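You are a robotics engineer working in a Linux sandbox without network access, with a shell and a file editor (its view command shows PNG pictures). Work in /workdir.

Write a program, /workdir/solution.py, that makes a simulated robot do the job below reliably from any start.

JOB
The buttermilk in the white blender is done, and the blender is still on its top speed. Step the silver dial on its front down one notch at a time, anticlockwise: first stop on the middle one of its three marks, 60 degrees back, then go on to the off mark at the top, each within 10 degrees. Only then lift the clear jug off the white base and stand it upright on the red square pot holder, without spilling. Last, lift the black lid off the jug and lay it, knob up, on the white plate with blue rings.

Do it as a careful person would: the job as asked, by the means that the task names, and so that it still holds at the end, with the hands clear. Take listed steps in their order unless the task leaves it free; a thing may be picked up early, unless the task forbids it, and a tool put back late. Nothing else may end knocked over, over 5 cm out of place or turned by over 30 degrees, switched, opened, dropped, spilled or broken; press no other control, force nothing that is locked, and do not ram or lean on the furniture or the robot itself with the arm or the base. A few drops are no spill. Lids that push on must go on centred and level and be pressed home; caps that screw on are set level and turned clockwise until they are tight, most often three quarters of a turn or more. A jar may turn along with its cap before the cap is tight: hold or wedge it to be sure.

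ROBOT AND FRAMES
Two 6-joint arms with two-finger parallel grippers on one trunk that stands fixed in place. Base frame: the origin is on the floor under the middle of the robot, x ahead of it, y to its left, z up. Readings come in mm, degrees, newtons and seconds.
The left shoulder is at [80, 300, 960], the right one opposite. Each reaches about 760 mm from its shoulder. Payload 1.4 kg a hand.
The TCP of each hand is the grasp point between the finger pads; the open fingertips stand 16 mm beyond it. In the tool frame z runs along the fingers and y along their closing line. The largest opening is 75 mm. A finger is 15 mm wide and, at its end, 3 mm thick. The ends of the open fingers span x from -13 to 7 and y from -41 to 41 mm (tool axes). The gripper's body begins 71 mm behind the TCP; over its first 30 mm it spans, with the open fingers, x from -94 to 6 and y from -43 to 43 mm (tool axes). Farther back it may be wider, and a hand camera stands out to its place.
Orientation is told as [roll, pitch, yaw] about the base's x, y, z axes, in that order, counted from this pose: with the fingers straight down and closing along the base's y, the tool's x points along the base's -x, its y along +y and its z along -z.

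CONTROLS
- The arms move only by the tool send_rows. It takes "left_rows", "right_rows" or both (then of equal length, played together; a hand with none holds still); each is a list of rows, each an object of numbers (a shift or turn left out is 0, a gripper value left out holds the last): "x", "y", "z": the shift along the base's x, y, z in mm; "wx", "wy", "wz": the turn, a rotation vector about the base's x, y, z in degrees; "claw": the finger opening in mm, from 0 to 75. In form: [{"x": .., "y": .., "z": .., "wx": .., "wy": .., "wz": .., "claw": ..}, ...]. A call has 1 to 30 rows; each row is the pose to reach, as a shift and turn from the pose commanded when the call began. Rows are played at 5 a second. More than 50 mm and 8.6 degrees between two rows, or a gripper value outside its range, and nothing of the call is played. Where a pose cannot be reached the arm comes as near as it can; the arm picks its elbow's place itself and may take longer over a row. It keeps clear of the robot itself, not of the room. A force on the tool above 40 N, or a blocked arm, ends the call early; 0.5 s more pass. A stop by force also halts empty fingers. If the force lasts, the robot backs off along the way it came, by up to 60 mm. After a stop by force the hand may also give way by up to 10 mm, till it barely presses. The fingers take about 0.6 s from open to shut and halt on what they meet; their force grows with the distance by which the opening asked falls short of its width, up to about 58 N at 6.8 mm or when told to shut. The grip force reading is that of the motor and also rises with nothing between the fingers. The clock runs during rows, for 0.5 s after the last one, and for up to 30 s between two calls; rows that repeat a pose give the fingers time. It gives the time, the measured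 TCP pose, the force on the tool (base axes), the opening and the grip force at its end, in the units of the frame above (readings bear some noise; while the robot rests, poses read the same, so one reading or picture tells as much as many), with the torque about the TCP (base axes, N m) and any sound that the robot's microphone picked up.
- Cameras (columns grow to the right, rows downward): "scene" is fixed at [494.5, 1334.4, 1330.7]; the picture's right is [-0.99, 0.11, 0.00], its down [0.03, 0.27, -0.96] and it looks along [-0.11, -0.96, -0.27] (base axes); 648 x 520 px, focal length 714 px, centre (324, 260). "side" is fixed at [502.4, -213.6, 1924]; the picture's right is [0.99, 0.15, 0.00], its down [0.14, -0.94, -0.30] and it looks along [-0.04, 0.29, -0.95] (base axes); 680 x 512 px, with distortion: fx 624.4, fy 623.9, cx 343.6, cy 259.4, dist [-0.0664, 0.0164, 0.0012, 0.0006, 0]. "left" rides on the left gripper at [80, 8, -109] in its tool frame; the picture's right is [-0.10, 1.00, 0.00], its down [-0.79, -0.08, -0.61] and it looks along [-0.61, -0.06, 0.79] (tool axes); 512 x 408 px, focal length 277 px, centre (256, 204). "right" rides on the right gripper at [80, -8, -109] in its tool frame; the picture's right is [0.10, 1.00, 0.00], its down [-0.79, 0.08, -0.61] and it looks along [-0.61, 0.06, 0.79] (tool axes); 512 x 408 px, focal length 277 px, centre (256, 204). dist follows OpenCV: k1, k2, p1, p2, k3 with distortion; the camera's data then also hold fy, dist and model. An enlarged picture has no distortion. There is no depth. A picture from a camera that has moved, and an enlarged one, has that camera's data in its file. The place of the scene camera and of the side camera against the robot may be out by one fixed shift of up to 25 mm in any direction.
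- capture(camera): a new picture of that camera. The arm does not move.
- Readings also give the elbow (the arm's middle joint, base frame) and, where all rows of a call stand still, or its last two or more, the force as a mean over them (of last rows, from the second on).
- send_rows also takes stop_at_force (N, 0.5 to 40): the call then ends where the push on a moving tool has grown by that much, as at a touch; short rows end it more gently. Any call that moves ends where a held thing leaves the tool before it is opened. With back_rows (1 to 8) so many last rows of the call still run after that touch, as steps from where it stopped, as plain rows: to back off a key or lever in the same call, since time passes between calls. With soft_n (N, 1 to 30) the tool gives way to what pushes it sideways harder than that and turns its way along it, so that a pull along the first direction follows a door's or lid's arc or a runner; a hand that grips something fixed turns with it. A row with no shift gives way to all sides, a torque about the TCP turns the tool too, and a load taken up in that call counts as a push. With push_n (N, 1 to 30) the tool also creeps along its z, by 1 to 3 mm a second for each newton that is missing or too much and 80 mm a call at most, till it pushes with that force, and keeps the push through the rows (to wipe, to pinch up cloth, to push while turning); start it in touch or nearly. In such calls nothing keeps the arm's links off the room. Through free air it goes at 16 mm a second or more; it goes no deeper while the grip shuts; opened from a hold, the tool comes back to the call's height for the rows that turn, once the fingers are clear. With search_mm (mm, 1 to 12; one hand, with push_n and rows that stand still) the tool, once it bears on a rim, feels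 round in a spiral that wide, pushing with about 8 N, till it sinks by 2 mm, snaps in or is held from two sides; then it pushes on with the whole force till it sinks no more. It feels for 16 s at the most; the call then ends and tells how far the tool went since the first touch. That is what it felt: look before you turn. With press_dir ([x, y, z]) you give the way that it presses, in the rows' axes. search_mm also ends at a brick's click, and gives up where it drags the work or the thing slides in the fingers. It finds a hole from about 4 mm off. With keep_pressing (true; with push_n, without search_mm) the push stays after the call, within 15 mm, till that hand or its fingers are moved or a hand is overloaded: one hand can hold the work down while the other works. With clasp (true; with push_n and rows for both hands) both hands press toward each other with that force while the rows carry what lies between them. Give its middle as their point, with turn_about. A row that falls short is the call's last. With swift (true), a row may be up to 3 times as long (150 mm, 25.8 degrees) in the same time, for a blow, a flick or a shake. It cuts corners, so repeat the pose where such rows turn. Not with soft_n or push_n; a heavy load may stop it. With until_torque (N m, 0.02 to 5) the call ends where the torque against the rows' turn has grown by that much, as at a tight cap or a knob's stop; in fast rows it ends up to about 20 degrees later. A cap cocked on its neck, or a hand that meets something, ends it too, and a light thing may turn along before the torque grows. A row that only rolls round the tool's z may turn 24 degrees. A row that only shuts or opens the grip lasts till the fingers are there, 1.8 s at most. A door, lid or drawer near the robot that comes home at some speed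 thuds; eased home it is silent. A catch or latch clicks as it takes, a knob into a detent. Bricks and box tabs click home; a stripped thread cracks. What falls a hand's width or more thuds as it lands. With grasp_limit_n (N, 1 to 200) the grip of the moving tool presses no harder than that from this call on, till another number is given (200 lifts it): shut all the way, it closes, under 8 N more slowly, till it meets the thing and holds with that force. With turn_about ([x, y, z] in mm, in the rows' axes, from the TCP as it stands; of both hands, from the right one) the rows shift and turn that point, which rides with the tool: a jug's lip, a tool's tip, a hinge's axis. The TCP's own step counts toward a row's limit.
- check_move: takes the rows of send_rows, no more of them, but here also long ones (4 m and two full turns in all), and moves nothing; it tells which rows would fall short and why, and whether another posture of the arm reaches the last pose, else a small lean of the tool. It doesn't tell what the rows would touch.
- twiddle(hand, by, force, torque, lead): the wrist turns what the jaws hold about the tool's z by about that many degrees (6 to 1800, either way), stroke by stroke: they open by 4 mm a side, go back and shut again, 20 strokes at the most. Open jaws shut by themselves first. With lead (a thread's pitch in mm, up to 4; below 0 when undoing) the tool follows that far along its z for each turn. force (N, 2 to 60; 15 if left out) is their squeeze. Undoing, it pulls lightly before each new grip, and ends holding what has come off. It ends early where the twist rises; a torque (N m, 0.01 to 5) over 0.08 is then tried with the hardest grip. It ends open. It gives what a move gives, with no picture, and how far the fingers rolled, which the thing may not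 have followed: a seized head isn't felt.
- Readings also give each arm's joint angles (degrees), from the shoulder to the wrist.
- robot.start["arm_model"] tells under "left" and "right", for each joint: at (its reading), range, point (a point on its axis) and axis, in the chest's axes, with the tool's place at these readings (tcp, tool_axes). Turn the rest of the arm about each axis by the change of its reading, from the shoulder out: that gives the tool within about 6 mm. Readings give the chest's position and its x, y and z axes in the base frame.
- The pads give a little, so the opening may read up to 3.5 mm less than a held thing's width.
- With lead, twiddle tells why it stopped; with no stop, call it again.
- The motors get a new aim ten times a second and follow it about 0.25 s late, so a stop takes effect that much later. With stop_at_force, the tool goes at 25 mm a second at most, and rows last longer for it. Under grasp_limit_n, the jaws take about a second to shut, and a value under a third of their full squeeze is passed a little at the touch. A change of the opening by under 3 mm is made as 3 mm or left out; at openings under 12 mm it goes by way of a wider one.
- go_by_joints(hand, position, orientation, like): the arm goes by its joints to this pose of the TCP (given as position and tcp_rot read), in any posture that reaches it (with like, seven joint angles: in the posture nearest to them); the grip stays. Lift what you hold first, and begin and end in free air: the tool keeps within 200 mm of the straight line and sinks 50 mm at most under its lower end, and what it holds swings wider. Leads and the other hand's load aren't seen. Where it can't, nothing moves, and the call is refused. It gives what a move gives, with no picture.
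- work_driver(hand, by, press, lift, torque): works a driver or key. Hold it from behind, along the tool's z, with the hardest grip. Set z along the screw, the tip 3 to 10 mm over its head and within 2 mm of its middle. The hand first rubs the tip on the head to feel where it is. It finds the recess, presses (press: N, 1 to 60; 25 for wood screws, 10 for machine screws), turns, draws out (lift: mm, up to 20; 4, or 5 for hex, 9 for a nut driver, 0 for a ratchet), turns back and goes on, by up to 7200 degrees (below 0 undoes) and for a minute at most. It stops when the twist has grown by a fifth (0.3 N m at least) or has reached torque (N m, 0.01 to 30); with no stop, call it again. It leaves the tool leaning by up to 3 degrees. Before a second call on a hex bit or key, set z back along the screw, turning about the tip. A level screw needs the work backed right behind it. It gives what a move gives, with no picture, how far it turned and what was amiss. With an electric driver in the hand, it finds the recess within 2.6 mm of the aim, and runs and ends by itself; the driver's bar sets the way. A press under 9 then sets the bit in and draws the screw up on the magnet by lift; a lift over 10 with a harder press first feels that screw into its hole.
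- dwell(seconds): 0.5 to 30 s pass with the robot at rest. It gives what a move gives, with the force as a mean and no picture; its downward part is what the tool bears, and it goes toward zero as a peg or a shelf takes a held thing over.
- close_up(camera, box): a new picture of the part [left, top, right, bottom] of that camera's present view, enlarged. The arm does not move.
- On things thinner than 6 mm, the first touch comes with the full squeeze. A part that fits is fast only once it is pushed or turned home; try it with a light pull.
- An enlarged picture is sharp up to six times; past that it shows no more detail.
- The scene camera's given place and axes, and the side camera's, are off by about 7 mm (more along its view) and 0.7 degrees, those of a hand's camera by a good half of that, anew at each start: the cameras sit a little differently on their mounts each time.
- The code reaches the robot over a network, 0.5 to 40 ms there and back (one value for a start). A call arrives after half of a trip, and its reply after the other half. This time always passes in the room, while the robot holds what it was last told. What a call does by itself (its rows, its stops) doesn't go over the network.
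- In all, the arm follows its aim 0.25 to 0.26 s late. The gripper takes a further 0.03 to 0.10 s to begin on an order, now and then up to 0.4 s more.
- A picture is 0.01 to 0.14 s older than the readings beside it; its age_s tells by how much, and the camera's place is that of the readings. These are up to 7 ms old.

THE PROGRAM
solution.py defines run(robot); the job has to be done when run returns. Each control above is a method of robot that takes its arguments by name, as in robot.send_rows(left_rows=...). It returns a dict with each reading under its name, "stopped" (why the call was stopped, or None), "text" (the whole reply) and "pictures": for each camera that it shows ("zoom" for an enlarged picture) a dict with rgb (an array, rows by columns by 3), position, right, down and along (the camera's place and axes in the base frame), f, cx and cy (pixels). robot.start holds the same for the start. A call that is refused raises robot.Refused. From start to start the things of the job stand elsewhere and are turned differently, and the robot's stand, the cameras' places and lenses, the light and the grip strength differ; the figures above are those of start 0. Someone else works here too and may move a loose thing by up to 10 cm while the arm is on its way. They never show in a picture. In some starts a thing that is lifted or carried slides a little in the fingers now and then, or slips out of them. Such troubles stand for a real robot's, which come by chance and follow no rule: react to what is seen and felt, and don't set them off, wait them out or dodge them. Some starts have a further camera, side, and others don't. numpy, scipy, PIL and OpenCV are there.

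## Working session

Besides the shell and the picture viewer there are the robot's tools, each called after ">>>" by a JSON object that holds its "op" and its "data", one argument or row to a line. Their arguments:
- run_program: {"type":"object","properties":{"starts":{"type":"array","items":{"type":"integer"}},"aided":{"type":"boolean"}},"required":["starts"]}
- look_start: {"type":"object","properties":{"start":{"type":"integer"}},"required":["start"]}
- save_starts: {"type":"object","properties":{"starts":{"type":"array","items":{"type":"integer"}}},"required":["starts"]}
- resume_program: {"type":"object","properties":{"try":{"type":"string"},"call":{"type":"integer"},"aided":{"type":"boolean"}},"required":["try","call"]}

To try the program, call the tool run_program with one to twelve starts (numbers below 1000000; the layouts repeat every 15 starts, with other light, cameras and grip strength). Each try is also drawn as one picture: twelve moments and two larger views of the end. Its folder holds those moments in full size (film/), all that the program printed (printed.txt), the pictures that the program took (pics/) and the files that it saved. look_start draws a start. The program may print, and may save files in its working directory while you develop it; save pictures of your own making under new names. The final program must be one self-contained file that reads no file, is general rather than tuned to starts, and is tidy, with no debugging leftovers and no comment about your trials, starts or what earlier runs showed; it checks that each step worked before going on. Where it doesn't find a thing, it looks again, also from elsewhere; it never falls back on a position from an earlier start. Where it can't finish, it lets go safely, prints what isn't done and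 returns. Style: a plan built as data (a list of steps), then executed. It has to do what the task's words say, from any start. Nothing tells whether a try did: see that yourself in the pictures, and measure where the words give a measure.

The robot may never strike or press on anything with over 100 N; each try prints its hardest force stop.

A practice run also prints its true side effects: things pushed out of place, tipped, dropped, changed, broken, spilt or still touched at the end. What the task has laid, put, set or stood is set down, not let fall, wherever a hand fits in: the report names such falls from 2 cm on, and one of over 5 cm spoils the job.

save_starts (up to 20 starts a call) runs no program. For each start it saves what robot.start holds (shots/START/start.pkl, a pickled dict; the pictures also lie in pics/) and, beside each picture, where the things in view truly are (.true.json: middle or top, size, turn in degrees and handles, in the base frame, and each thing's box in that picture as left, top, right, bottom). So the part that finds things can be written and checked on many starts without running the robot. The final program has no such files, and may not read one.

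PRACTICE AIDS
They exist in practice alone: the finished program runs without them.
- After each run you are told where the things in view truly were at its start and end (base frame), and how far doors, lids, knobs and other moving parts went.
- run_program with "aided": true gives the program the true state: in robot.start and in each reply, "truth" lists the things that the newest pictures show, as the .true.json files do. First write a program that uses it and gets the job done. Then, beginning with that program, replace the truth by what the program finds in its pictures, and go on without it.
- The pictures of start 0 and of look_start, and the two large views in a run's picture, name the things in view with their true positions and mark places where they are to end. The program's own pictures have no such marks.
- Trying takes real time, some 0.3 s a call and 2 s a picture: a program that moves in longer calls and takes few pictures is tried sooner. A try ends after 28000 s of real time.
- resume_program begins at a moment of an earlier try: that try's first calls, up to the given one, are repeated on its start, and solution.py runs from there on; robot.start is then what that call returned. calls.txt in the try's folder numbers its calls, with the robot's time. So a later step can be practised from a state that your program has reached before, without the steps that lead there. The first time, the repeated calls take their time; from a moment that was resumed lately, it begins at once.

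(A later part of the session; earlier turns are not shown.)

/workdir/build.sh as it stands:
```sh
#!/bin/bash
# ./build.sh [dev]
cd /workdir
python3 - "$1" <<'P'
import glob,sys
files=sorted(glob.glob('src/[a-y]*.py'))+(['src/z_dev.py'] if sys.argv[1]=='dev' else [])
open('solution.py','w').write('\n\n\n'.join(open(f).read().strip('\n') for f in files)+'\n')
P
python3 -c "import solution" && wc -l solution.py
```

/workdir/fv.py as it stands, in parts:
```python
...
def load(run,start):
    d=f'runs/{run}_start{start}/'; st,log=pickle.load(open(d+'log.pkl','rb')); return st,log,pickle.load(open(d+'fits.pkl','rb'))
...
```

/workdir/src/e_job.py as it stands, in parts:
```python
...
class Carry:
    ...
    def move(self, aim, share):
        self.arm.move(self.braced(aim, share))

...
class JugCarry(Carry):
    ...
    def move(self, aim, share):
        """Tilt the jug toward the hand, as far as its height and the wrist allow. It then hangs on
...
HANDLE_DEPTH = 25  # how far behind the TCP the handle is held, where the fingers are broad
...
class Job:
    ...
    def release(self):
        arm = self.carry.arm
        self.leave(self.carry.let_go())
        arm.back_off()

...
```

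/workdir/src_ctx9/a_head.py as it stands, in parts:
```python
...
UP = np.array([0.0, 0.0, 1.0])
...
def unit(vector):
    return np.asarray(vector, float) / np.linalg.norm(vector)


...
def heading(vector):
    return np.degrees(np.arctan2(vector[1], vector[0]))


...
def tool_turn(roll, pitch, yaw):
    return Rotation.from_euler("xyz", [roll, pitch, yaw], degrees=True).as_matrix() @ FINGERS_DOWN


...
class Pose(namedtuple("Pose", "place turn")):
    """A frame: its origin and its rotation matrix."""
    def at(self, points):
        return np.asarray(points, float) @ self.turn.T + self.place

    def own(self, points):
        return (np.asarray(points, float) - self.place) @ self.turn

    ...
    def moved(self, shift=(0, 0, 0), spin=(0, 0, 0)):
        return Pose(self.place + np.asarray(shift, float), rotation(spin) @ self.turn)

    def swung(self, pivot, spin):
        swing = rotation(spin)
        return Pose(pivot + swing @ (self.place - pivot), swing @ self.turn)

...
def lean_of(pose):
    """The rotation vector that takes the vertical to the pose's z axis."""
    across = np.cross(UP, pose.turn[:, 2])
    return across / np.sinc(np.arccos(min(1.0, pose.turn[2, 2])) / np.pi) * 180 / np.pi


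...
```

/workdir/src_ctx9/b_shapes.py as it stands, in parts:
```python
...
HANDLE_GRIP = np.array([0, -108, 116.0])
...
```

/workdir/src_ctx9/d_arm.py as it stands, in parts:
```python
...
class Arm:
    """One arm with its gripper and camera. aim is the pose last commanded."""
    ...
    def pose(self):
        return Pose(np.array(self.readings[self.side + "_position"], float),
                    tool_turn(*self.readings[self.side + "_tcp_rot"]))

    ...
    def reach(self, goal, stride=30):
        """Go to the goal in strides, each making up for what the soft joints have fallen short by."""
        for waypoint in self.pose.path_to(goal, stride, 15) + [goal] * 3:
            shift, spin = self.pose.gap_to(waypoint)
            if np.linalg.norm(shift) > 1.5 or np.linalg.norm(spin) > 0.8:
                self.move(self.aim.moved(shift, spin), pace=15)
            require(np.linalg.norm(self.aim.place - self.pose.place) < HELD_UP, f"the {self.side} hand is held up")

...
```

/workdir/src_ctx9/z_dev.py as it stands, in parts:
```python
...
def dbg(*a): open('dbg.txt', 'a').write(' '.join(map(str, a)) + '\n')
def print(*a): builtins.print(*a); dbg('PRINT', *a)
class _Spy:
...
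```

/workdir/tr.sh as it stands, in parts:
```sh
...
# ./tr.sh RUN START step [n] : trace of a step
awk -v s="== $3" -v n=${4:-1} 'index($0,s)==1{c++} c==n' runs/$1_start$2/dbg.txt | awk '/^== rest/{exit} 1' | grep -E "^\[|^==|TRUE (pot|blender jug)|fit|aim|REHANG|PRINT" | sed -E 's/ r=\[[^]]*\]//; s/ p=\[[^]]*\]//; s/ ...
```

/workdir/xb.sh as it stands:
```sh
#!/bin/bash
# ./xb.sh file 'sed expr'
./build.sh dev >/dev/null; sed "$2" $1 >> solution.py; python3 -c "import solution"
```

>>> {"op": "run_program", "data": {
  "starts": [23,41,65,73,47,52],
  "aided": true
}}

```text
start 23: the program ran to its end; ended at 206 s after 185 calls; force stops 0; side effects: none; picture: runs/046_start23/film.png
truly, at the start (base frame, mm): mixer grinder speed dial middle [577.0, -10.0, 885.0], turned to 120.0 degrees (shut 0.0, open 120.0); blender jug middle [670.0, -35.0, 1053.0], turned -90.0 degrees; pot holder middle [480.0, 150.0, 806.0], turned -90.0 degrees; blender lid middle [670.0, -10.0, 1162.0], turned -90.0 degrees; dinner plate middle [300.0, 396.0, 812.0], turned 1.0 degrees; tongs middle [515.0, 475.0, 815.0], turned -87.0 degrees; chilli middle [450.0, -50.0, 810.0], turned -80.0 degrees; chilli middle [485.0, -50.0, 810.0], turned -88.0 degrees; dish cloth middle [303.0, 47.0, 801.0], its own corners [[224.0, 132.0, 801.0], [219.0, -27.0, 801.0], [378.0, -34.0, 801.0], [383.0, 125.0, 801.0]], 100% lying open; top right drawers drawer middle [441.0, 100.0, 688.0], slid to 0.0 (shut 0.0, open 475.0); chilli middle [520.0, -50.0, 810.0], turned -96.0 degrees; cinnamon jar middle [685.0, 355.0, 923.0], turned 180.0 degrees; lid middle [685.0, 355.0, 957.0], turned 180.0 degrees; oil spoon middle [565.0, 550.0, 807.0], turned 82.0 degrees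; paprika jar middle [690.0, 355.0, 1045.0], turned 180.0 degrees; kitchen scale tare button middle [694.0, 140.0, 819.0], slid to -0.0 (shut 0.0, open 2.0)
truly, at the end (base frame, mm): mixer grinder speed dial middle [577.0, -10.0, 885.0], turned to 0.5 degrees (shut 0.0, open 120.0); blender jug middle [483.0, 152.0, 913.0], turned -75.0 degrees; pot holder middle [490.0, 170.0, 806.0], turned -91.0 degrees; blender lid middle [308.0, 405.0, 822.0], turned -87.0 degrees; dinner plate middle [300.0, 396.0, 812.0], turned 0.0 degrees; lid middle [690.0, 355.0, 1079.0], turned 180.0 degrees; paprika jar middle [690.0, 355.0, 1045.0], turned 180.0 degrees; lid middle [685.0, 355.0, 957.0], turned 180.0 degrees; tongs middle [515.0, 475.0, 815.0], turned -87.0 degrees; cinnamon jar middle [685.0, 355.0, 923.0], turned 180.0 degrees; dish cloth middle [303.0, 47.0, 801.0], its own corners [[224.0, 132.0, 801.0], [219.0, -27.0, 801.0], [378.0, -34.0, 801.0], [383.0, 125.0, 801.0]], 100% lying open; chilli middle [450.0, -50.0, 810.0], turned -80.0 degrees; chilli middle [485.0, -50.0, 810.0], turned -88.0 degrees; chilli middle [520.0, -50.0, 810.0], turned -96.0 degrees; lid middle [780.0, 355.0, 1079.0], turned -180.0 degrees
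truly, parts that move: mixer grinder speed dial turns from 0 (shut) to 120 (open) degrees: 120 at the start, 0.5 to 120 on the way, 0.5 at the end; top right drawers drawer slides from 0 (shut) to 475 (open) mm: 0 at the start, 0 to 0 on the way, 0 at the end; kitchen scale tare button slides from 0 (shut) to 2 (open) mm: -0 at the start, -0 to -0 on the way, -0 at the end; second right drawers drawer slides from 0 (shut) to 475 (open) mm: 0 at the start, 0 to 0 on the way, 0 at the end; mixer grinder drive turns from 0 (shut) to 180 (open) degrees: 126438 at the start, 126438 to 126438 on the way, 126438 at the end
Done.

start 41: the program ran to its end; ended at 211 s after 198 calls; force stops 0; side effects: none; picture: runs/046_start41/film.png
truly, at the start (base frame, mm): mixer grinder speed dial middle [577.0, -60.0, 885.0], turned to 120.0 degrees (shut 0.0, open 120.0); blender jug middle [670.0, -85.0, 1053.0], turned -90.0 degrees; pot holder middle [480.0, 100.0, 806.0], turned -90.0 degrees; blender lid middle [670.0, -60.0, 1162.0], turned -90.0 degrees; dinner plate middle [334.0, 324.0, 812.0], turned 87.0 degrees; tongs middle [515.0, 425.0, 815.0], turned -87.0 degrees; chilli middle [450.0, -100.0, 810.0], turned -80.0 degrees; chilli middle [485.0, -100.0, 810.0], turned -88.0 degrees; chilli middle [520.0, -100.0, 810.0], turned -96.0 degrees; cinnamon jar middle [685.0, 305.0, 923.0], turned 180.0 degrees; oil spoon middle [565.0, 500.0, 807.0], turned 82.0 degrees; top right drawers drawer middle [441.0, 50.0, 688.0], slid to 0.0 (shut 0.0, open 475.0); dish cloth middle [303.0, -3.0, 801.0], its own corners [[224.0, 82.0, 801.0], [219.0, -77.0, 801.0], [378.0, -84.0, 801.0], [383.0, 75.0, 801.0]], 100% lying open; paprika jar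 middle [690.0, 305.0, 1045.0], turned 180.0 degrees; oil jar middle [722.0, 437.0, 874.0], turned -72.0 degrees; lid middle [722.0, 437.0, 940.0], turned -72.0 degrees
truly, at the end (base frame, mm): mixer grinder speed dial middle [577.0, -60.0, 885.0], turned to 0.2 degrees (shut 0.0, open 120.0); blender jug middle [464.0, 97.0, 913.0], turned -74.0 degrees; pot holder middle [480.0, 113.0, 806.0], turned -96.0 degrees; blender lid middle [340.0, 325.0, 822.0], turned -50.0 degrees; dinner plate middle [334.0, 324.0, 812.0], turned 87.0 degrees; paprika jar middle [690.0, 305.0, 1045.0], turned 180.0 degrees; tongs middle [515.0, 425.0, 815.0], turned -87.0 degrees; chilli middle [450.0, -100.0, 810.0], turned -80.0 degrees; chilli middle [485.0, -100.0, 810.0], turned -88.0 degrees; cinnamon jar middle [685.0, 305.0, 923.0], turned 180.0 degrees; chilli middle [520.0, -100.0, 810.0], turned -96.0 degrees; oil spoon middle [565.0, 500.0, 807.0], turned 82.0 degrees; lid middle [722.0, 437.0, 940.0], turned -72.0 degrees; dish cloth middle [303.0, -3.0, 801.0], its own corners [[224.0, 82.0, 801.0], [219.0, -77.0, 801.0], [378.0, -84.0, 801.0], [383.0, 75.0, 801.0]], 100% lying open; lid middle [780.0, 305.0, 1079.0], turned -180.0 degrees; black pepper jar middle [780.0, 305.0, 1045.0], turned 180.0 degrees
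truly, parts that move: mixer grinder speed dial turns from 0 (shut) to 120 (open) degrees: 120 at the start, 0.2 to 120 on the way, 0.2 at the end; top right drawers drawer slides from 0 (shut) to 475 (open) mm: 0 at the start, 0 to 0 on the way, 0 at the end; kitchen scale tare button slides from 0 (shut) to 2 (open) mm: -0 at the start, -0 to -0 on the way, -0 at the end; second right drawers drawer slides from 0 (shut) to 475 (open) mm: 0 at the start, 0 to 0 on the way, 0 at the end; mixer grinder drive turns from 0 (shut) to 180 (open) degrees: 122902 at the start, 122902 to 122902 on the way, 122902 at the end
Done.

start 65: the program ran to its end; ended at 208 s after 193 calls; force stops 0; side effects: none; picture: runs/046_start65/film.png
truly, at the start (base frame, mm): mixer grinder speed dial middle [627.0, -60.0, 885.0], turned to 120.0 degrees (shut 0.0, open 120.0); blender jug middle [720.0, -85.0, 1053.0], turned -90.0 degrees; pot holder middle [530.0, 100.0, 806.0], turned -90.0 degrees; blender lid middle [720.0, -60.0, 1162.0], turned -90.0 degrees; dinner plate middle [370.0, 422.0, 812.0], turned 5.0 degrees; tongs middle [565.0, 425.0, 815.0], turned -87.0 degrees; chilli middle [500.0, -100.0, 810.0], turned -80.0 degrees; chilli middle [535.0, -100.0, 810.0], turned -88.0 degrees; chilli middle [570.0, -100.0, 810.0], turned -96.0 degrees; dish cloth middle [353.0, -3.0, 801.0], its own corners [[274.0, 82.0, 801.0], [269.0, -77.0, 801.0], [428.0, -84.0, 801.0], [433.0, 75.0, 801.0]], 100% lying open; oil spoon middle [615.0, 500.0, 807.0], turned 82.0 degrees; top right drawers drawer middle [491.0, 50.0, 688.0], slid to 0.0 (shut 0.0, open 475.0); cinnamon jar middle [735.0, 305.0, 923.0], turned 180.0 degrees; lid middle [735.0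, 305.0, 957.0], turned 180.0 degrees; paprika jar middle [740.0, 305.0, 1045.0], turned 180.0 degrees; lid middle [740.0, 305.0, 1079.0], turned 180.0 degrees
truly, at the end (base frame, mm): mixer grinder speed dial middle [627.0, -60.0, 885.0], turned to 0.0 degrees (shut 0.0, open 120.0); blender jug middle [530.0, 90.0, 913.0], turned -68.0 degrees; pot holder middle [536.0, 104.0, 806.0], turned -89.0 degrees; blender lid middle [371.0, 426.0, 822.0], turned -29.0 degrees; dinner plate middle [370.0, 422.0, 812.0], turned 5.0 degrees; tongs middle [565.0, 425.0, 815.0], turned -87.0 degrees; lid middle [740.0, 305.0, 1079.0], turned 180.0 degrees; chilli middle [500.0, -100.0, 810.0], turned -80.0 degrees; paprika jar middle [740.0, 305.0, 1045.0], turned 180.0 degrees; chilli middle [535.0, -100.0, 810.0], turned -88.0 degrees; lid middle [735.0, 305.0, 957.0], turned 180.0 degrees; chilli middle [570.0, -100.0, 810.0], turned -96.0 degrees; cinnamon jar middle [735.0, 305.0, 923.0], turned 180.0 degrees; dish cloth middle [353.0, -3.0, 801.0], its own corners [[274.0, 82.0, 801.0], [269.0, -77.0, 801.0], [428.0, -84.0, 801.0], [433.0, 75.0, 801.0]], 100% lying open
truly, parts that move: mixer grinder speed dial turns from 0 (shut) to 120 (open) degrees: 120 at the start, -0 to 120 on the way, 0 at the end; top right drawers drawer slides from 0 (shut) to 475 (open) mm: 0 at the start, 0 to 0 on the way, 0 at the end; kitchen scale tare button slides from 0 (shut) to 2 (open) mm: -0 at the start, -0 to -0 on the way, -0 at the end; mixer grinder drive turns from 0 (shut) to 180 (open) degrees: 131372 at the start, 131372 to 131372 on the way, 131372 at the end
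Done.

start 73: the program ran to its end; ended at 299 s after 232 calls; force stops 0; side effects: pot holder was pushed out of place; picture: runs/046_start73/film.png
truly, at the start (base frame, mm): mixer grinder speed dial middle [577.0, -60.0, 885.0], turned to 120.0 degrees (shut 0.0, open 120.0); blender jug middle [670.0, -85.0, 1053.0], turned -90.0 degrees; pot holder middle [480.0, 100.0, 806.0], turned -90.0 degrees; blender lid middle [670.0, -60.0, 1162.0], turned -90.0 degrees; dinner plate middle [318.0, 343.0, 812.0], turned 96.0 degrees; tongs middle [515.0, 425.0, 815.0], turned -87.0 degrees; chilli middle [450.0, -100.0, 810.0], turned -80.0 degrees; chilli middle [485.0, -100.0, 810.0], turned -88.0 degrees; chilli middle [520.0, -100.0, 810.0], turned -96.0 degrees; cinnamon jar middle [685.0, 305.0, 923.0], turned 180.0 degrees; oil spoon middle [565.0, 500.0, 807.0], turned 82.0 degrees; dish cloth middle [303.0, -3.0, 801.0], its own corners [[224.0, 82.0, 801.0], [219.0, -77.0, 801.0], [378.0, -84.0, 801.0], [383.0, 75.0, 801.0]], 100% lying open; paprika jar middle [690.0, 305.0, 1045.0], turned 180.0 degrees; oil jar middle [722.0, 437.0, 874.0], turned -72.0 degrees; wooden spatula middle [687.0, 506.0, 869.0], turned -178.0 degrees; lid middle [722.0, 437.0, 940.0], turned -72.0 degrees
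truly, at the end (base frame, mm): mixer grinder speed dial middle [577.0, -60.0, 885.0], turned to 0.3 degrees (shut 0.0, open 120.0); blender jug middle [428.0, -25.0, 912.0], turned -94.0 degrees; pot holder middle [466.0, -6.0, 806.0], turned -97.0 degrees; blender lid middle [424.0, 3.0, 1022.0], turned -100.0 degrees; dinner plate middle [318.0, 343.0, 812.0], turned 96.0 degrees; paprika jar middle [690.0, 305.0, 1045.0], turned 180.0 degrees; tongs middle [515.0, 425.0, 815.0], turned -87.0 degrees; chilli middle [446.0, -129.0, 807.0], turned -75.0 degrees; chilli middle [477.0, -134.0, 807.0], turned -85.0 degrees; cinnamon jar middle [685.0, 305.0, 923.0], turned 180.0 degrees; chilli middle [520.0, -100.0, 810.0], turned -96.0 degrees; oil spoon middle [565.0, 500.0, 807.0], turned 82.0 degrees; lid middle [722.0, 437.0, 940.0], turned -72.0 degrees; dish cloth middle [303.0, -3.0, 801.0], its own corners [[224.0, 82.0, 801.0], [219.0, -77.0, 801.0], [378.0, -84.0, 801.0], [383.0, 75.0, 801.0]], 100% lying open; black pepper jar middle [780.0, 305.0, 1045.0], turned 180.0 degrees; mixer grinder drive middle [670.0, -60.0, 946.0], turned to 123216.7 degrees (shut 0.0, open 180.0)
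truly, parts that move: mixer grinder speed dial turns from 0 (shut) to 120 (open) degrees: 120 at the start, 0.3 to 120 on the way, 0.3 at the end; kitchen scale tare button slides from 0 (shut) to 2 (open) mm: -0 at the start, -0 to -0 on the way, -0 at the end; second right drawers drawer slides from 0 (shut) to 475 (open) mm: 0 at the start, 0 to 0 on the way, 0 at the end; mixer grinder drive turns from 0 (shut) to 180 (open) degrees: 123217 at the start, 123217 to 123217 on the way, 123217 at the end; top right drawers drawer slides from 0 (shut) to 475 (open) mm: 0 at the start, 0 to 0 on the way, 0 at the end
Trouble: the lid is nowhere to be seen.
Trouble: the lid is nowhere to be seen.
Trouble: the lid is nowhere to be seen.
Trouble: the lid is nowhere to be seen.
Not done: lay the lid on the plate; take the hands clear.

start 47: the program ran to its end; ended at 208 s after 187 calls; force stops 0; side effects: none; picture: runs/046_start47/film.png
truly, at the start (base frame, mm): mixer grinder speed dial middle [627.0, -60.0, 885.0], turned to 120.0 degrees (shut 0.0, open 120.0); blender jug middle [720.0, -85.0, 1053.0], turned -90.0 degrees; pot holder middle [620.0, 142.0, 806.0], turned 92.0 degrees; blender lid middle [720.0, -60.0, 1162.0], turned -90.0 degrees; dinner plate middle [384.0, 348.0, 812.0], turned 89.0 degrees; tongs middle [565.0, 425.0, 815.0], turned -87.0 degrees; chilli middle [500.0, -100.0, 810.0], turned -80.0 degrees; chilli middle [535.0, -100.0, 810.0], turned -88.0 degrees; chilli middle [570.0, -100.0, 810.0], turned -96.0 degrees; dish cloth middle [353.0, -3.0, 801.0], its own corners [[274.0, 82.0, 801.0], [269.0, -77.0, 801.0], [428.0, -84.0, 801.0], [433.0, 75.0, 801.0]], 100% lying open; oil spoon middle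 [615.0, 500.0, 807.0], turned 82.0 degrees; top right drawers drawer middle [491.0, 50.0, 688.0], slid to 0.0 (shut 0.0, open 475.0); cinnamon jar middle [735.0, 305.0, 923.0], turned 180.0 degrees; lid middle [735.0, 305.0, 957.0], turned 180.0 degrees; paprika jar middle [740.0, 305.0, 1045.0], turned 180.0 degrees; lid middle [740.0, 305.0, 1079.0], turned 180.0 degrees
truly, at the end (base frame, mm): mixer grinder speed dial middle [627.0, -60.0, 885.0], turned to 0.1 degrees (shut 0.0, open 120.0); blender jug middle [655.0, 124.0, 912.0], turned -67.0 degrees; pot holder middle [626.0, 147.0, 806.0], turned 94.0 degrees; blender lid middle [386.0, 345.0, 822.0], turned -76.0 degrees; dinner plate middle [384.0, 348.0, 812.0], turned 89.0 degrees; tongs middle [565.0, 425.0, 815.0], turned -87.0 degrees; chilli middle [500.0, -100.0, 810.0], turned -80.0 degrees; lid middle [740.0, 305.0, 1079.0], turned 180.0 degrees; paprika jar middle [740.0, 305.0, 1045.0], turned 180.0 degrees; chilli middle [535.0, -100.0, 810.0], turned -88.0 degrees; lid middle [735.0, 305.0, 957.0], turned 180.0 degrees; chilli middle [570.0, -100.0, 810.0], turned -96.0 degrees; dish cloth middle [353.0, -3.0, 801.0], its own corners [[274.0, 82.0, 801.0], [269.0, -77.0, 801.0], [428.0, -84.0, 801.0], [433.0, 75.0, 801.0]], 100% lying open; cinnamon jar middle [735.0, 305.0, 923.0], turned 180.0 degrees
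truly, parts that move: mixer grinder speed dial turns from 0 (shut) to 120 (open) degrees: 120 at the start, 0.1 to 120 on the way, 0.1 at the end; top right drawers drawer slides from 0 (shut) to 475 (open) mm: 0 at the start, 0 to 0 on the way, 0 at the end; kitchen scale tare button slides from 0 (shut) to 2 (open) mm: -0 at the start, -0 to -0 on the way, -0 at the end; second right drawers drawer slides from 0 (shut) to 475 (open) mm: 0 at the start, 0 to 0 on the way, 0 at the end; mixer grinder drive turns from 0 (shut) to 180 (open) degrees: 124066 at the start, 124066 to 124066 on the way, 124066 at the end
Done.

start 52: the program ran to its end; ended at 279 s after 248 calls; force stops 0; side effects: none; picture: runs/046_start52/film.png
truly, at the start (base frame, mm): mixer grinder speed dial middle [577.0, -60.0, 885.0], turned to 120.0 degrees (shut 0.0, open 120.0); blender jug middle [670.0, -85.0, 1053.0], turned -90.0 degrees; pot holder middle [547.0, 127.0, 806.0], turned 177.0 degrees; blender lid middle [670.0, -60.0, 1162.0], turned -90.0 degrees; dinner plate middle [310.0, 386.0, 812.0], turned 102.0 degrees; tongs middle [515.0, 425.0, 815.0], turned -87.0 degrees; chilli middle [450.0, -100.0, 810.0], turned -80.0 degrees; chilli middle [485.0, -100.0, 810.0], turned -88.0 degrees; chilli middle [520.0, -100.0, 810.0], turned -96.0 degrees; cinnamon jar middle [685.0, 305.0, 923.0], turned 180.0 degrees; oil spoon middle [565.0, 500.0, 807.0], turned 82.0 degrees; lid middle [685.0, 305.0, 957.0], turned 180.0 degrees; top right drawers drawer middle [441.0, 50.0, 688.0], slid to 0.0 (shut 0.0, open 475.0); dish cloth middle [303.0, -3.0, 801.0], its own corners [[224.0, 82.0, 801.0], [219.0, -77.0, 801.0], [378.0, -84.0, 801.0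], [383.0, 75.0, 801.0]], 100% lying open; paprika jar middle [690.0, 305.0, 1045.0], turned 180.0 degrees; lid middle [690.0, 305.0, 1079.0], turned 180.0 degrees
truly, at the end (base frame, mm): mixer grinder speed dial middle [577.0, -60.0, 885.0], turned to 0.3 degrees (shut 0.0, open 120.0); blender jug middle [547.0, 125.0, 913.0], turned -100.0 degrees; pot holder middle [557.0, 141.0, 806.0], turned 176.0 degrees; blender lid middle [314.0, 388.0, 822.0], turned -22.0 degrees; dinner plate middle [310.0, 386.0, 812.0], turned 102.0 degrees; lid middle [690.0, 305.0, 1079.0], turned 180.0 degrees; paprika jar middle [690.0, 305.0, 1045.0], turned 180.0 degrees; tongs middle [515.0, 425.0, 815.0], turned -87.0 degrees; lid middle [685.0, 305.0, 957.0], turned 180.0 degrees; chilli middle [450.0, -100.0, 810.0], turned -80.0 degrees; chilli middle [485.0, -100.0, 810.0], turned -88.0 degrees; cinnamon jar middle [685.0, 305.0, 923.0], turned 180.0 degrees; chilli middle [520.0, -100.0, 810.0], turned -96.0 degrees; oil spoon middle [565.0, 500.0, 807.0], turned 82.0 degrees; lid middle [722.0, 437.0, 940.0], turned -72.0 degrees; dish cloth middle [303.0, -3.0, 801.0], its own corners [[224.0, 82.0, 801.0], [219.0, -77.0, 801.0], [378.0, -84.0, 801.0], [383.0, 75.0, 801.0]], 100% lying open
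truly, parts that move: mixer grinder speed dial turns from 0 (shut) to 120 (open) degrees: 120 at the start, 0.3 to 120 on the way, 0.3 at the end; top right drawers drawer slides from 0 (shut) to 475 (open) mm: 0 at the start, 0 to 0 on the way, 0 at the end; kitchen scale tare button slides from 0 (shut) to 2 (open) mm: -0 at the start, -0 to -0 on the way, -0 at the end; second right drawers drawer slides from 0 (shut) to 475 (open) mm: 0 at the start, 0 to 0 on the way, 0 at the end; mixer grinder drive turns from 0 (shut) to 180 (open) degrees: 131770 at the start, 131770 to 131770 on the way, 131770 at the end; right pot cupboard door turns from 0 (shut) to 108 (open) degrees: 0 at the start, 0 to 0 on the way, 0 at the end
Looking again: the jug has come down beside its place.
Done.
```

```bash
cd /workdir; awk '/^== set_down/{c++} c==1' runs/046_start73/dbg.txt | awk '/^== find_lid/{exit} 1' | grep -E "^\[|^==|TRUE (pot|blender jug)|fit|REHANG|PRINT" | sed -E 's/ F=\[[^]]*\]//; s/ z \[.*//; s/go_by_joints right/J/' | cut -c1-200 | tail -62
```

```text
      TRUE blender jug [473.0, 75.0, 971.0] tilt 2 yaw -62.0
      TRUE pot holder [480.0, 100.0, 806.0] tilt 0 yaw -90.0
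    fit COLLAR 0.79 at [462.9 105.1 862.1] moved [ 0.7 -2.6 -1.2] rot [ 2.8 -1.8 20. ] 0.3s
    fit COLLAR 0.78 at [457.2 109.3 867.6] moved [10.5  5.2 -1.4] rot [ 1.3 -1.7 20. ] 0.4s
    fit COLLAR 0.82 at [466.2 102.2 858.2] moved [-12.1  -9.   -1.5] rot [ 4.1 -1.7 20.2] 0.4s
    fit COLLAR 0.66 at [446.4 112.  874.9] moved [14.3 11.2 -2.2] rot [-2.4  1.5 20.4] 0.3s
    fit COLLAR 0.81 at [470.2  99.1 853.9] moved [-24.7 -15.8  -4.6] rot [ 5.4 -1.9 20.6] 0.3s
    fit POT_HOLDER 0.99 at [465.  110.  796.9] moved [ 0.1 -0.1 -0. ] rot [ 0.6  0.7 -1.3] 0.7s
    REHANG lean [ 1.2 10.1  0. ] |10| place [467.7 113.8 893.4] tcp in jug [  24.7 -111.6  114.7] pivot [-20.5   2.2   1.6]
[106] t=121.6 J p=[525.0, 14.9, 1013.1] r=[176.4, -78.8, -164.0] w=14.7 g=50.1 q=[ 43.   31.2 117.7 -71.8 120.   -5.8] foot=[468.1 119.5 894.7]
[107] t=122.5 J p=[528.9, 16.2, 1008.8] r=[174.6, -79.5, -162.3] w=14.7 g=50.4 q=[ 42.8  31.9 116.6 -70.6 120.   -5.1] foot=[470.6 121.1 891.4]
[108] t=123.5 J p=[529.0, 18.1, 995.8] r=[177.3, -80.5, -164.8] w=14.7 g=50.2 q=[ 42.9  33.5 116.7 -71.2 120.   -5.1] foot=[468.7 121.3 877.9]
[109] t=124.4 J p=[529.9, 18.0, 989.7] r=[176.0, -80.7, -163.5] w=14.7 g=49.5 q=[ 42.8  34.4 116.7 -71.8 120.   -4.8] foot=[469.  121.5 872.3]
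[110] t=125.3 J p=[532.5, 19.5, 980.5] r=[174.0, -81.9, -161.6] w=14.7 g=50.1 q=[ 42.7  35.4 115.9 -70.6 120.   -3.8] foot=[469.3 123.  864.3]
[111] t=126.1 J p=[533.0, 19.9, 970.0] r=[176.1, -82.5, -163.7] w=14.7 g=50.6 q=[ 42.7  36.8 115.9 -71.4 120.   -3.8] foot=[468.8 122.5 853.6]
[112] t=126.9 J p=[535.8, 20.2, 962.8] r=[171.3, -83.5, -158.9] w=14.7 g=50.3 q=[ 42.4  37.6 115.2 -70.3 119.9  -2.7] foot=[469.3 123.2 848.1]
[113] t=127.7 J p=[539.9, 21.3, 953.0] r=[167.4, -85.3, -155.1] w=14.7 g=50.4 q=[ 42.2  38.5 114.1 -67.9 119.9  -1.6] foot=[469.9 123.7 839.8]
[114] t=128.5 J p=[547.9, 24.4, 947.8] r=[131.6, -87.6, -119.3] w=14.7 g=50.1 q=[ 41.5  38.6 111.3 -61.7 119.3   0.9] foot=[471.8 126.9 838.7]
[115] t=129.2 J p=[548.6, 25.3, 946.8] r=[135.6, -86.6, -123.3] w=14.7 g=49.8 q=[ 41.5  39.4 111.2 -63.4 119.2   1. ] foot=[473.8 129.3 838.2]
[116] t=130.2 dwell 
[117] t=130.2 capture right
      TRUE blender jug [493.0, 89.0, 916.0] tilt 7 yaw -62.0
      TRUE pot holder [483.0, 103.0, 806.0] tilt 0 yaw -90.0
    fit HELD_JUG 0.56 at [522.8  17.6 945.1] moved [-1.3 -2.7 -0.9] rot [ 1.8 -1.7 22.1] 0.7s
[118] t=130.2 close_up left
      TRUE blender jug [493.0, 89.0, 916.0] tilt 7 yaw -62.0
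      TRUE pot holder [483.0, 103.0, 806.0] tilt 0 yaw -90.0
    fit COLLAR 0.90 at [464.2 123.3 814.5] moved [-9.   5.1 -0.3] rot [ 3.6  6.5 20. ] 0.3s
    fit COLLAR 0.91 at [462.9 124.6 816.8] moved [ 3.3  9.8 -4.2] rot [ 2.9  6.3 19.9] 0.2s
    fit COLLAR 0.93 at [465.3 122.1 812.5] moved [-22.5   0.5  -0.2] rot [ 4.2  6.9 20.3] 0.3s
    fit COLLAR 0.66 at [458.2 126.5 820.7] moved [10.9 14.9 -6.7] rot [ 2.5 12.4 19.9] 0.2s
    fit COLLAR 0.93 at [465.7 121.8 811.9] moved [-37.5  -3.4  -5.4] rot [ 4.4  6.9 20.6] 0.3s
    fit POT_HOLDER 1.00 at [468.9 113.2 796.9] moved [ 3.8  3.2 -0. ] rot [ 0.6  0.7 -0.6] 0.3s
    REHANG lean [2.3 6.9 0. ] |7| place [473.9 126.3 838. ] tcp in jug [  24.7 -111.6  114.7] pivot [-13.4   4.5   5.8]
== release
[119] t=133.2 J p=[553.2, 33.1, 947.9] r=[114.9, -89.7, -102.4] w=14.7 g=50.1 q=[ 41.9  39.2 107.9 -57.3 119.3   0.2] foot=[474.7 128.9 837.1]
[120] t=134.0 J p=[551.6, 36.4, 946.8] r=[-72.9, -88.8, 85.5] w=14.7 g=50.5 q=[ 42.4  39.4 107.3 -56.3 119.9  -1. ] foot=[472.6 129.2 833.7]
[121] t=135.3 send_rows right p=[551.8, 35.4, 944.4] r=[-55.4, -88.1, 67.8] w=34.4 g=0.1 q=[ 42.4  39.3 107.1 -55.2 120.   -0.9] foot=[471.9 127.4 831.3]
[122] t=136.4 send_rows right p=[528.3, 22.5, 939.5] r=[-44.0, -87.2, 54.9] w=34.4 g=0.1 q=[ 43.7  35.9 113.9 -57.4 122.7  -0.6]
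[123] t=137.9 send_rows right p=[458.3, 13.2, 945.0] r=[-51.2, -87.6, 62.4] w=54.6 g=0.0 q=[ 50.1  27.  129.  -64.1 128.9  -0.6]
== check_placed jug
[124] t=137.9 close_up left
      TRUE blender jug [450.0, 89.0, 913.0] tilt 1 yaw -88.0
      TRUE pot holder [484.0, 106.0, 806.0] tilt 0 yaw -91.0
    fit COLLAR 0.93 at [447.  122.7 808.6] moved [-22.    9.6   0.7] rot [ 0.7 -1.1 -0. ] 0.4s
    fit POT_HOLDER 0.98 at [469.  116.7 797. ] moved [0.2 3.5 0. ] rot [ 0.6  0.7 -2.3] 0.4s
== rest right
[125] t=141.4 send_rows right p=[339.7, -320.1, 1109.6] r=[-0.2, -30.3, -0.1] w=75.0 g=0.2 q=[-4.8 -9.8 85.4 74.2 87.9 -4.1]
== watch_over plate
[126] t=142.6 J p=[303.6, -27.3, 1085.2] r=[-0.7, -45.7, 85.4] w=75.0 g=0.0 q=[ 38.2  -1.4  89.2  56.9  58.9 -36.7]
[127] t=143.6 dwell 
[128] t=143.6 capture right
      TRUE blender jug [428.0, -25.0, 912.0] tilt 2 yaw -94.0
      TRUE pot holder [466.0, -6.0, 806.0] tilt 0 yaw -97.0
    fit TIPS 1.00 at [ 305.2  -20.4 1085.3] moved [1.8 6.5 0.8] rot [ 5.2  1.3 -4.1] 0.5s
    fit PLATE 1.00 at [331.8 360.2 814.2] moved  rot [ 1.3 -4.7  0. ] 2.7s
[129] t=147.6 J p=[301.7, -24.8, 1084.3] r=[0.7, -47.6, 85.7] w=75.0 g=0.0 q=[ 37.6  -1.8  90.6  55.5  56.  -37.2]
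[130] t=148.6 dwell 
[131] t=148.6 close_up right
      TRUE blender jug [428.0, -25.0, 912.0] tilt 2 yaw -94.0
      TRUE pot holder [466.0, -6.0, 806.0] tilt 0 yaw -97.0
    fit PLATE 1.00 at [336.  360.9 813.9] moved [ 4.2  0.8 -0.2] rot [ 1.1 -4.8 -0. ] 0.7s
```

View /workdir/runs/046_start73/film.png

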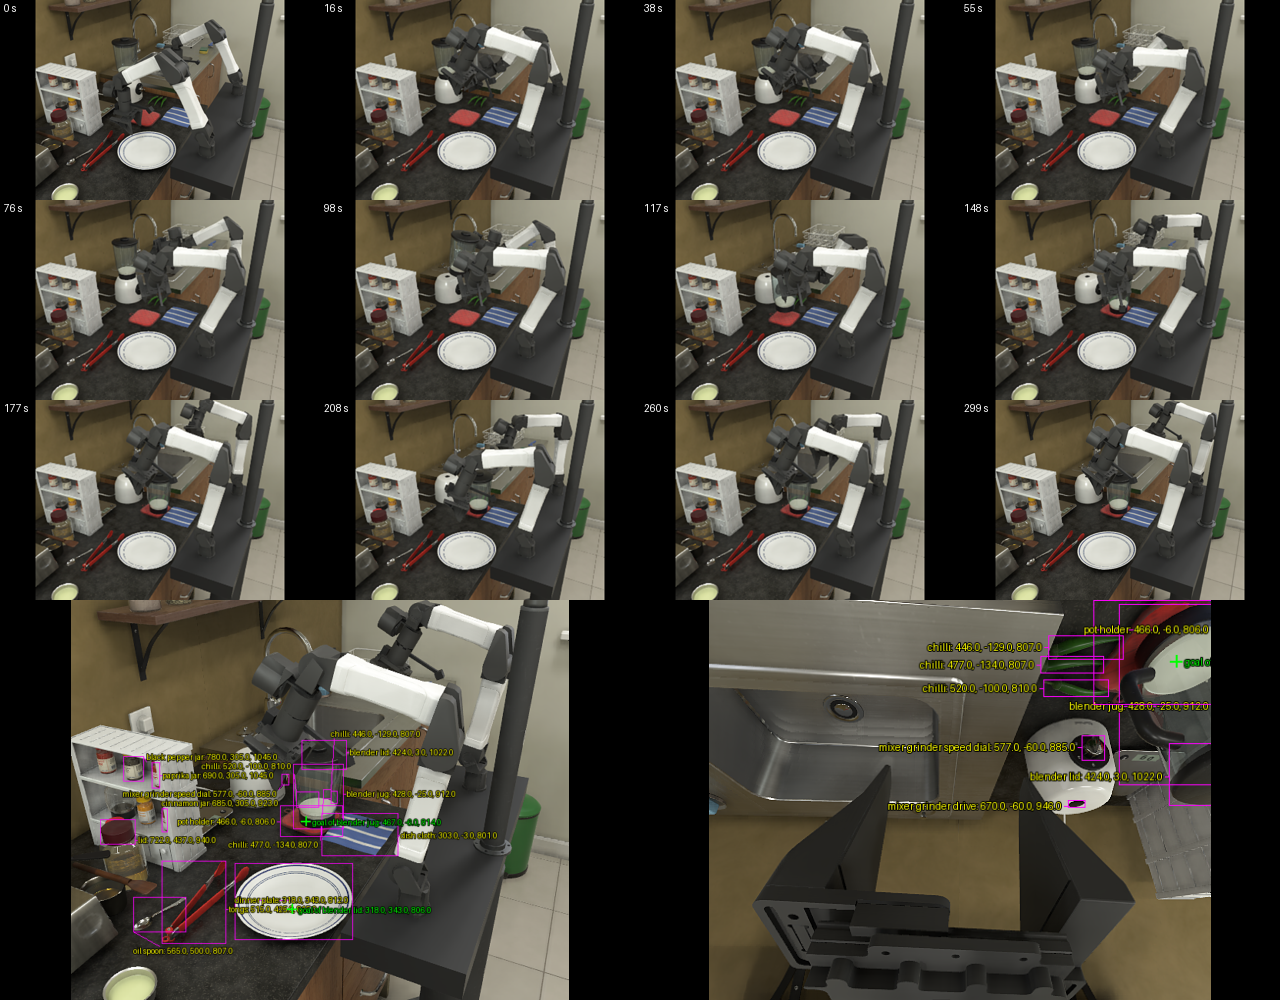

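```bash
cd /workdir; sed -n 116,124p runs/046_start73/calls.txt | cut -c1-200; cat > x9.py <<'E'


# ---- experiment: release in small steps
def truth_jug(r):
    tr = r.get('truth'); T = {t['name']: t for t in (tr['things'] if isinstance(tr, dict) else tr or [])}
    if 'blender jug' not in T or 'blender lid' not in T or not T['blender jug'].get('handles'): return None
    c = np.array(T['blender jug']['centre']); L = np.array(T['blender lid']['centre']) - c; H = np.array(T['blender jug']['handles'][0]) - c
    a = unit(L + 25 / 83 * H); h = H - 24 * a; h = unit(h - (h @ a) * a)
    return Pose(c - 103 * a - 25 * h, np.array([np.cross(-h, a), -h, a]).T)
def report(a, tag, cam='right'):
    g = truth_jug(a.robot.capture(camera=cam))
    if g is None: dbg('X', tag, 'unseen'); return
    dbg(f"X {tag:8s} tcp {a.pose.place} lag {a.aim.own(a.pose.place)} head {heading(a.pose.turn[:,2]):.1f} | foot {np.round(g.place)} lean {np.round(lean_of(g)[:2])} yaw {heading(g.turn[:,0]):.0f} bar in tool {np.round(a.pose.own(g.at(HANDLE_GRIP)))} w {a.opening} F {np.array(a.readings['right_wrist_force'])}")
def run(robot):
    path, n = RESUME_
    st, log = pickle.load(open('/workdir/runs/' + path + '/log.pkl', 'rb'))
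    spy = _Spy(robot); a = Arm(spy, dict(st), 'right')
    for e in log[:n]:
        a.readings.update(e[3]); spy.last.update(e[3])
        if e[0] == 'go_by_joints' and e[2]['hand'] == 'right': a.aim = Pose(np.array(e[2]['position']), tool_turn(*e[2]['orientation']))
    try: VARIANT_(a)
    except Exception: print(traceback.format_exc())
def plain(a):
    report(a, 'held'); a.release(35); report(a, 'open')
    for k in range(10):
        a.move(a.aim.moved(-10 * a.aim.turn[:, 2]), 35 if k < 3 else 55, pace=15); report(a, f'back {10*k+10}')
E
./xb.sh x9.py "s/RESUME_/'046_start73',120/;s/VARIANT_/plain/"
```

```text
116 130.2 s dwell
117 130.2 s capture
118 130.9 s close_up
119 133.2 s go_by_joints
120 134.0 s go_by_joints
121 135.3 s send_rows
122 136.4 s send_rows
123 137.9 s send_rows
124 137.9 s close_up
```

>>> {"op": "resume_program", "data": {
  "try": "046_start73",
  "call": 120,
  "aided": true
}}

```text
start 73: the program ran to its end; ended at 143 s after 23 calls; force stops 0; side effects: none; picture: runs/047_start73/film.png
truly, at the start (base frame, mm): mixer grinder speed dial middle [577.0, -60.0, 885.0], turned to 120.0 degrees (shut 0.0, open 120.0); blender jug middle [670.0, -85.0, 1053.0], turned -90.0 degrees; pot holder middle [480.0, 100.0, 806.0], turned -90.0 degrees; blender lid middle [670.0, -60.0, 1162.0], turned -90.0 degrees; dinner plate middle [318.0, 343.0, 812.0], turned 96.0 degrees; tongs middle [515.0, 425.0, 815.0], turned -87.0 degrees; chilli middle [450.0, -100.0, 810.0], turned -80.0 degrees; chilli middle [485.0, -100.0, 810.0], turned -88.0 degrees; chilli middle [520.0, -100.0, 810.0], turned -96.0 degrees; cinnamon jar middle [685.0, 305.0, 923.0], turned 180.0 degrees; oil spoon middle [565.0, 500.0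, 807.0], turned 82.0 degrees; dish cloth middle [303.0, -3.0, 801.0], its own corners [[224.0, 82.0, 801.0], [219.0, -77.0, 801.0], [378.0, -84.0, 801.0], [383.0, 75.0, 801.0]], 100% lying open; paprika jar middle [690.0, 305.0, 1045.0], turned 180.0 degrees; oil jar middle [722.0, 437.0, 874.0], turned -72.0 degrees; wooden spatula middle [687.0, 506.0, 869.0], turned -178.0 degrees; lid middle [722.0, 437.0, 940.0], turned -72.0 degrees
truly, at the end (base frame, mm): mixer grinder speed dial middle [577.0, -60.0, 885.0], turned to 0.3 degrees (shut 0.0, open 120.0); blender jug middle [475.0, 101.0, 913.0], turned -68.0 degrees; pot holder middle [480.0, 114.0, 806.0], turned -95.0 degrees; blender lid middle [462.0, 128.0, 1022.0], turned -79.0 degrees; dinner plate middle [318.0, 343.0, 812.0], turned 96.0 degrees; chilli middle [450.0, -100.0, 810.0], turned -80.0 degrees; chilli middle [485.0, -100.0, 810.0], turned -88.0 degrees; chilli middle [520.0, -100.0, 810.0], turned -96.0 degrees; dish cloth middle [303.0, -3.0, 801.0], its own corners [[224.0, 82.0, 801.0], [219.0, -77.0, 801.0], [378.0, -84.0, 801.0], [383.0, 75.0, 801.0]], 100% lying open; mixer grinder drive middle [670.0, -60.0, 946.0], turned to 123216.7 degrees (shut 0.0, open 180.0); mixer grinder middle [670.0, -60.0, 875.0], turned -90.0 degrees; kitchen scale tare button middle [694.0, 90.0, 819.0], slid to -0.0 (shut 0.0, open 2.0); tongs middle [515.0, 425.0, 815.0], turned -87.0 degrees; kitchen scale middle [780.0, 145.0, 809.0], turned -90.0 degrees; cinnamon jar middle [685.0, 305.0, 923.0], turned 180.0 degrees; second right drawers drawer middle [441.0, 50.0, 566.0], slid to 0.0 (shut 0.0, open 475.0)
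truly, parts that move: mixer grinder speed dial turns from 0 (shut) to 120 (open) degrees: 120 at the start, 0.3 to 120 on the way, 0.3 at the end; kitchen scale tare button slides from 0 (shut) to 2 (open) mm: -0 at the start, -0 to -0 on the way, -0 at the end; second right drawers drawer slides from 0 (shut) to 475 (open) mm: 0 at the start, 0 to 0 on the way, 0 at the end; mixer grinder drive turns from 0 (shut) to 180 (open) degrees: 123217 at the start, 123217 to 123217 on the way, 123217 at the end
```

```bash
cd /workdir; grep -h "^X" runs/047_start73/dbg.txt; ls runs/047_start73/pics; python3 - <<'E'
import cv2,glob
from mont import *
E
cat mont.py | head -20
```

```text
X held     tcp [551.6  36.4 946.8] lag [ 3.8  0.6 -1.4] head 12.6 | foot [476. 114. 815.] lean [-3.  6.] yaw 28 bar in tool [ 17.  -9. -16.] w 14.7 F [-1.3 -1.4 -0.7]
X open     tcp [551.8  35.5 944.4] lag [ 6.2 -0.3 -1.4] head 12.3 | foot [479. 109. 811.] lean [-6. -0.] yaw 36 bar in tool [ 9.  1. -9.] w 34.4 F [-0.9 -2.4 -0.8]
X back 10  tcp [545.5  30.9 942.4] lag [ 8.3 -3.4  1.5] head 11.9 | foot [479. 108. 810.] lean [-5. -1.] yaw 34 bar in tool [ 8. -0. -9.] w 34.4 F [ 4.7  3.3 -2.4]
X back 20  tcp [537.6  25.7 940.6] lag [10.3 -6.8  2.7] head 11.3 | foot [475. 111. 810.] lean [-3. -1.] yaw 31 bar in tool [ 9.  1. -9.] w 34.4 F [ 4.1  2.  -2.8]
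X back 30  tcp [529.2  22.  939.4] lag [11.6 -8.6  3.7] head 10.8 | foot [473. 111. 809.] lean [-2. -2.] yaw 28 bar in tool [ 9.  0. -8.] w 34.4 F [ 4.8  2.2 -2.7]
X back 40  tcp [518.4  20.6 940.4] lag [10.7 -7.7  2.8] head 10.8 | foot [468. 119. 809.] lean [-3. -2.] yaw 23 bar in tool [ 10.   7. -10.] w 54.4 F [ 4.1  2.1 -3.1]
X back 50  tcp [508.1  19.1 942.2] lag [ 9.  -7.1  2.4] head 10.9 | foot [468. 119. 809.] lean [-3. -2.] yaw 23 bar in tool [11.  7.  0.] w 54.4 F [ 5.1  2.2 -3.7]
X back 60  tcp [497.2  19.1 942.6] lag [ 8.7 -4.8  1.8] head 11.2 | foot [468. 121. 809.] lean [-2. -1.] yaw 22 bar in tool [12.  5. 10.] w 54.4 F [ 3.6  2.5 -2.9]
X back 70  tcp [486.2  20.3 943.8] lag [ 7.5 -1.3  1.3] head 11.8 | foot [468. 120. 809.] lean [-2. -1.] yaw 22 bar in tool [13.  1. 21.] w 54.6 F [ 3.5  3.  -1.8]
X back 80  tcp [475.6  20.3 944.5] lag [6.8 0.9 0.9] head 12.4 | foot [469. 120. 809.] lean [-2. -2.] yaw 22 bar in tool [14. -2. 31.] w 54.6 F [ 3.2  2.5 -1. ]
X back 90  tcp [466.3  18.6 945. ] lag [6.4 1.1 1.4] head 12.4 | foot [469. 120. 809.] lean [-2. -2.] yaw 22 bar in tool [14. -2. 41.] w 54.6 F [ 4.7  3.9 -4. ]
X back 100 tcp [456.1  15.7 945. ] lag [6.5 0.4 0.9] head 12.5 | foot [469. 120. 809.] lean [-2. -2.] yaw 22 bar in tool [14. -2. 51.] w 54.6 F [ 2.8  3.5 -2.8]
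144_right.json
144_right.png
146_right.json
146_right.png
148_right.json
148_right.png
150_right.json
150_right.png
153_right.json
153_right.png
155_right.json
155_right.png
157_right.json
157_right.png
159_right.json
159_right.png
161_right.json
161_right.png
163_right.json
163_right.png
165_right.json
165_right.png
167_right.json
167_right.png
import sys,cv2,numpy as np,os
def mont(files,cols,out,scale=1.0,label=True):
    ims=[]
    for f in files:
        im=cv2.imread(f) if isinstance(f,str) else f
        if im is None: im=np.zeros((10,10,3),np.uint8)
        im=cv2.resize(im,None,fx=scale,fy=scale,interpolation=cv2.INTER_AREA if scale<1 else cv2.INTER_CUBIC)
        if label and isinstance(f,str): cv2.putText(im,f[-32:],(3,14),0,0.45,(0,255,255),1)
        ims.append(im)
    h=max(i.shape[0] for i in ims);w=max(i.shape[1] for i in ims)
    rows=(len(ims)+cols-1)//cols
    M=np.zeros((rows*h,cols*w,3),np.uint8)
    for k,i in enumerate(ims): M[k//cols*h:k//cols*h+i.shape[0],k%cols*w:k%cols*w+i.shape[1]]=i
    cv2.imwrite(out,M)
if __name__=='__main__':
    mont(sys.argv[4:],int(sys.argv[2]),sys.argv[1],float(sys.argv[3]))
```

```bash
cd /workdir; p=runs/047_start73/pics; python3 mont.py v/a.png 3 1.0 $p/144_right.png $p/146_right.png $p/150_right.png $p/153_right.png $p/155_right.png $p/159_right.png
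```

```text
(no output)
```

View /workdir/v/a.png

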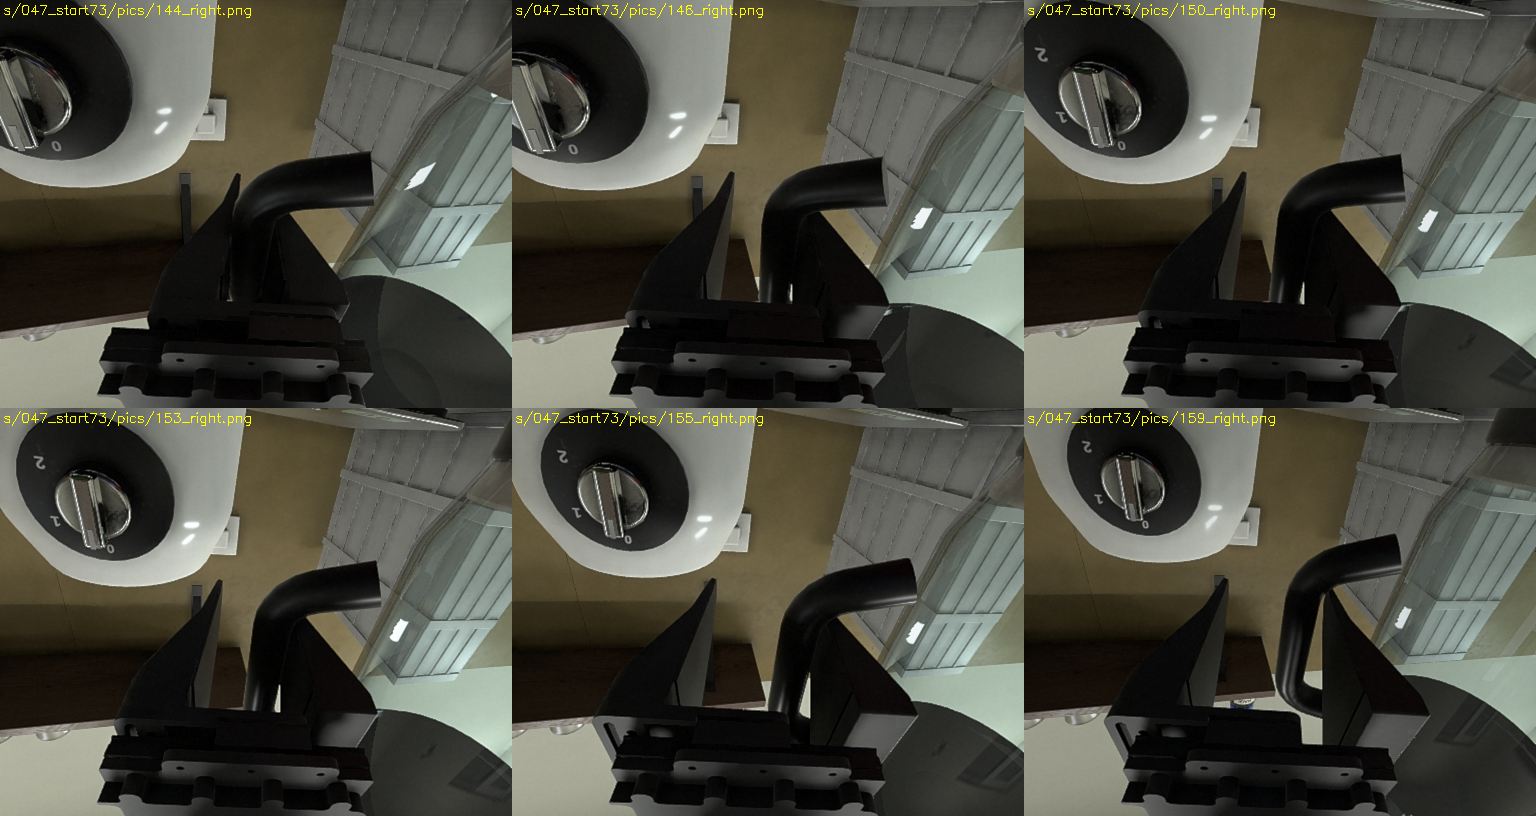

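```bash
cd /workdir; cat >> x9.py <<'E'
def swing(a, angle=15, stride=10):
    report(a, 'held'); a.release(21); report(a, 'loose')
    start = a.pose
    goal = start.swung(start.at((0, 0, -HANDLE_DEPTH)), UP * angle)
    a.move(a.aim.swung(a.aim.at((0, 0, -HANDLE_DEPTH)), UP * angle)); report(a, 'swung')
    a.release(35); report(a, 'open')
    for k in range(10):
        a.move(a.aim.moved(-10 * a.aim.turn[:, 2]), pace=15); report(a, f'back {10*k+10}')
def swing2(a, angle=15):
    report(a, 'held'); start = a.pose; a.release(21); report(a, 'loose')
    goal = start.swung(start.at((0, 0, -HANDLE_DEPTH)), UP * angle)
    a.move(a.aim.swung(a.aim.at((0, 0, -HANDLE_DEPTH)), UP * angle), 35); report(a, 'swung')
    for k in range(3):
        a.reach(goal.moved(-(20 * k + 20) * goal.turn[:, 2]), 10); report(a, f'back {20*k+20}')
    a.move(a.aim.moved(-40 * a.aim.turn[:, 2]), pace=15); report(a, 'end')
E
./xb.sh x9.py "s/RESUME_/'046_start73',120/;s/VARIANT_/swing/"; python3 - <<'E'
import pickle,numpy as np
st,log=pickle.load(open('/workdir/runs/046_start73/log.pkl','rb')); print(st['arm_model']['right']['range'])
E
```

```text
[[-148.0, 173.0], [-88.0, 118.0], [0.0, 0.0], [2.0, 175.0], [-88.0, 88.0], [2.0, 178.0], [-118.0, 118.0]]
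```

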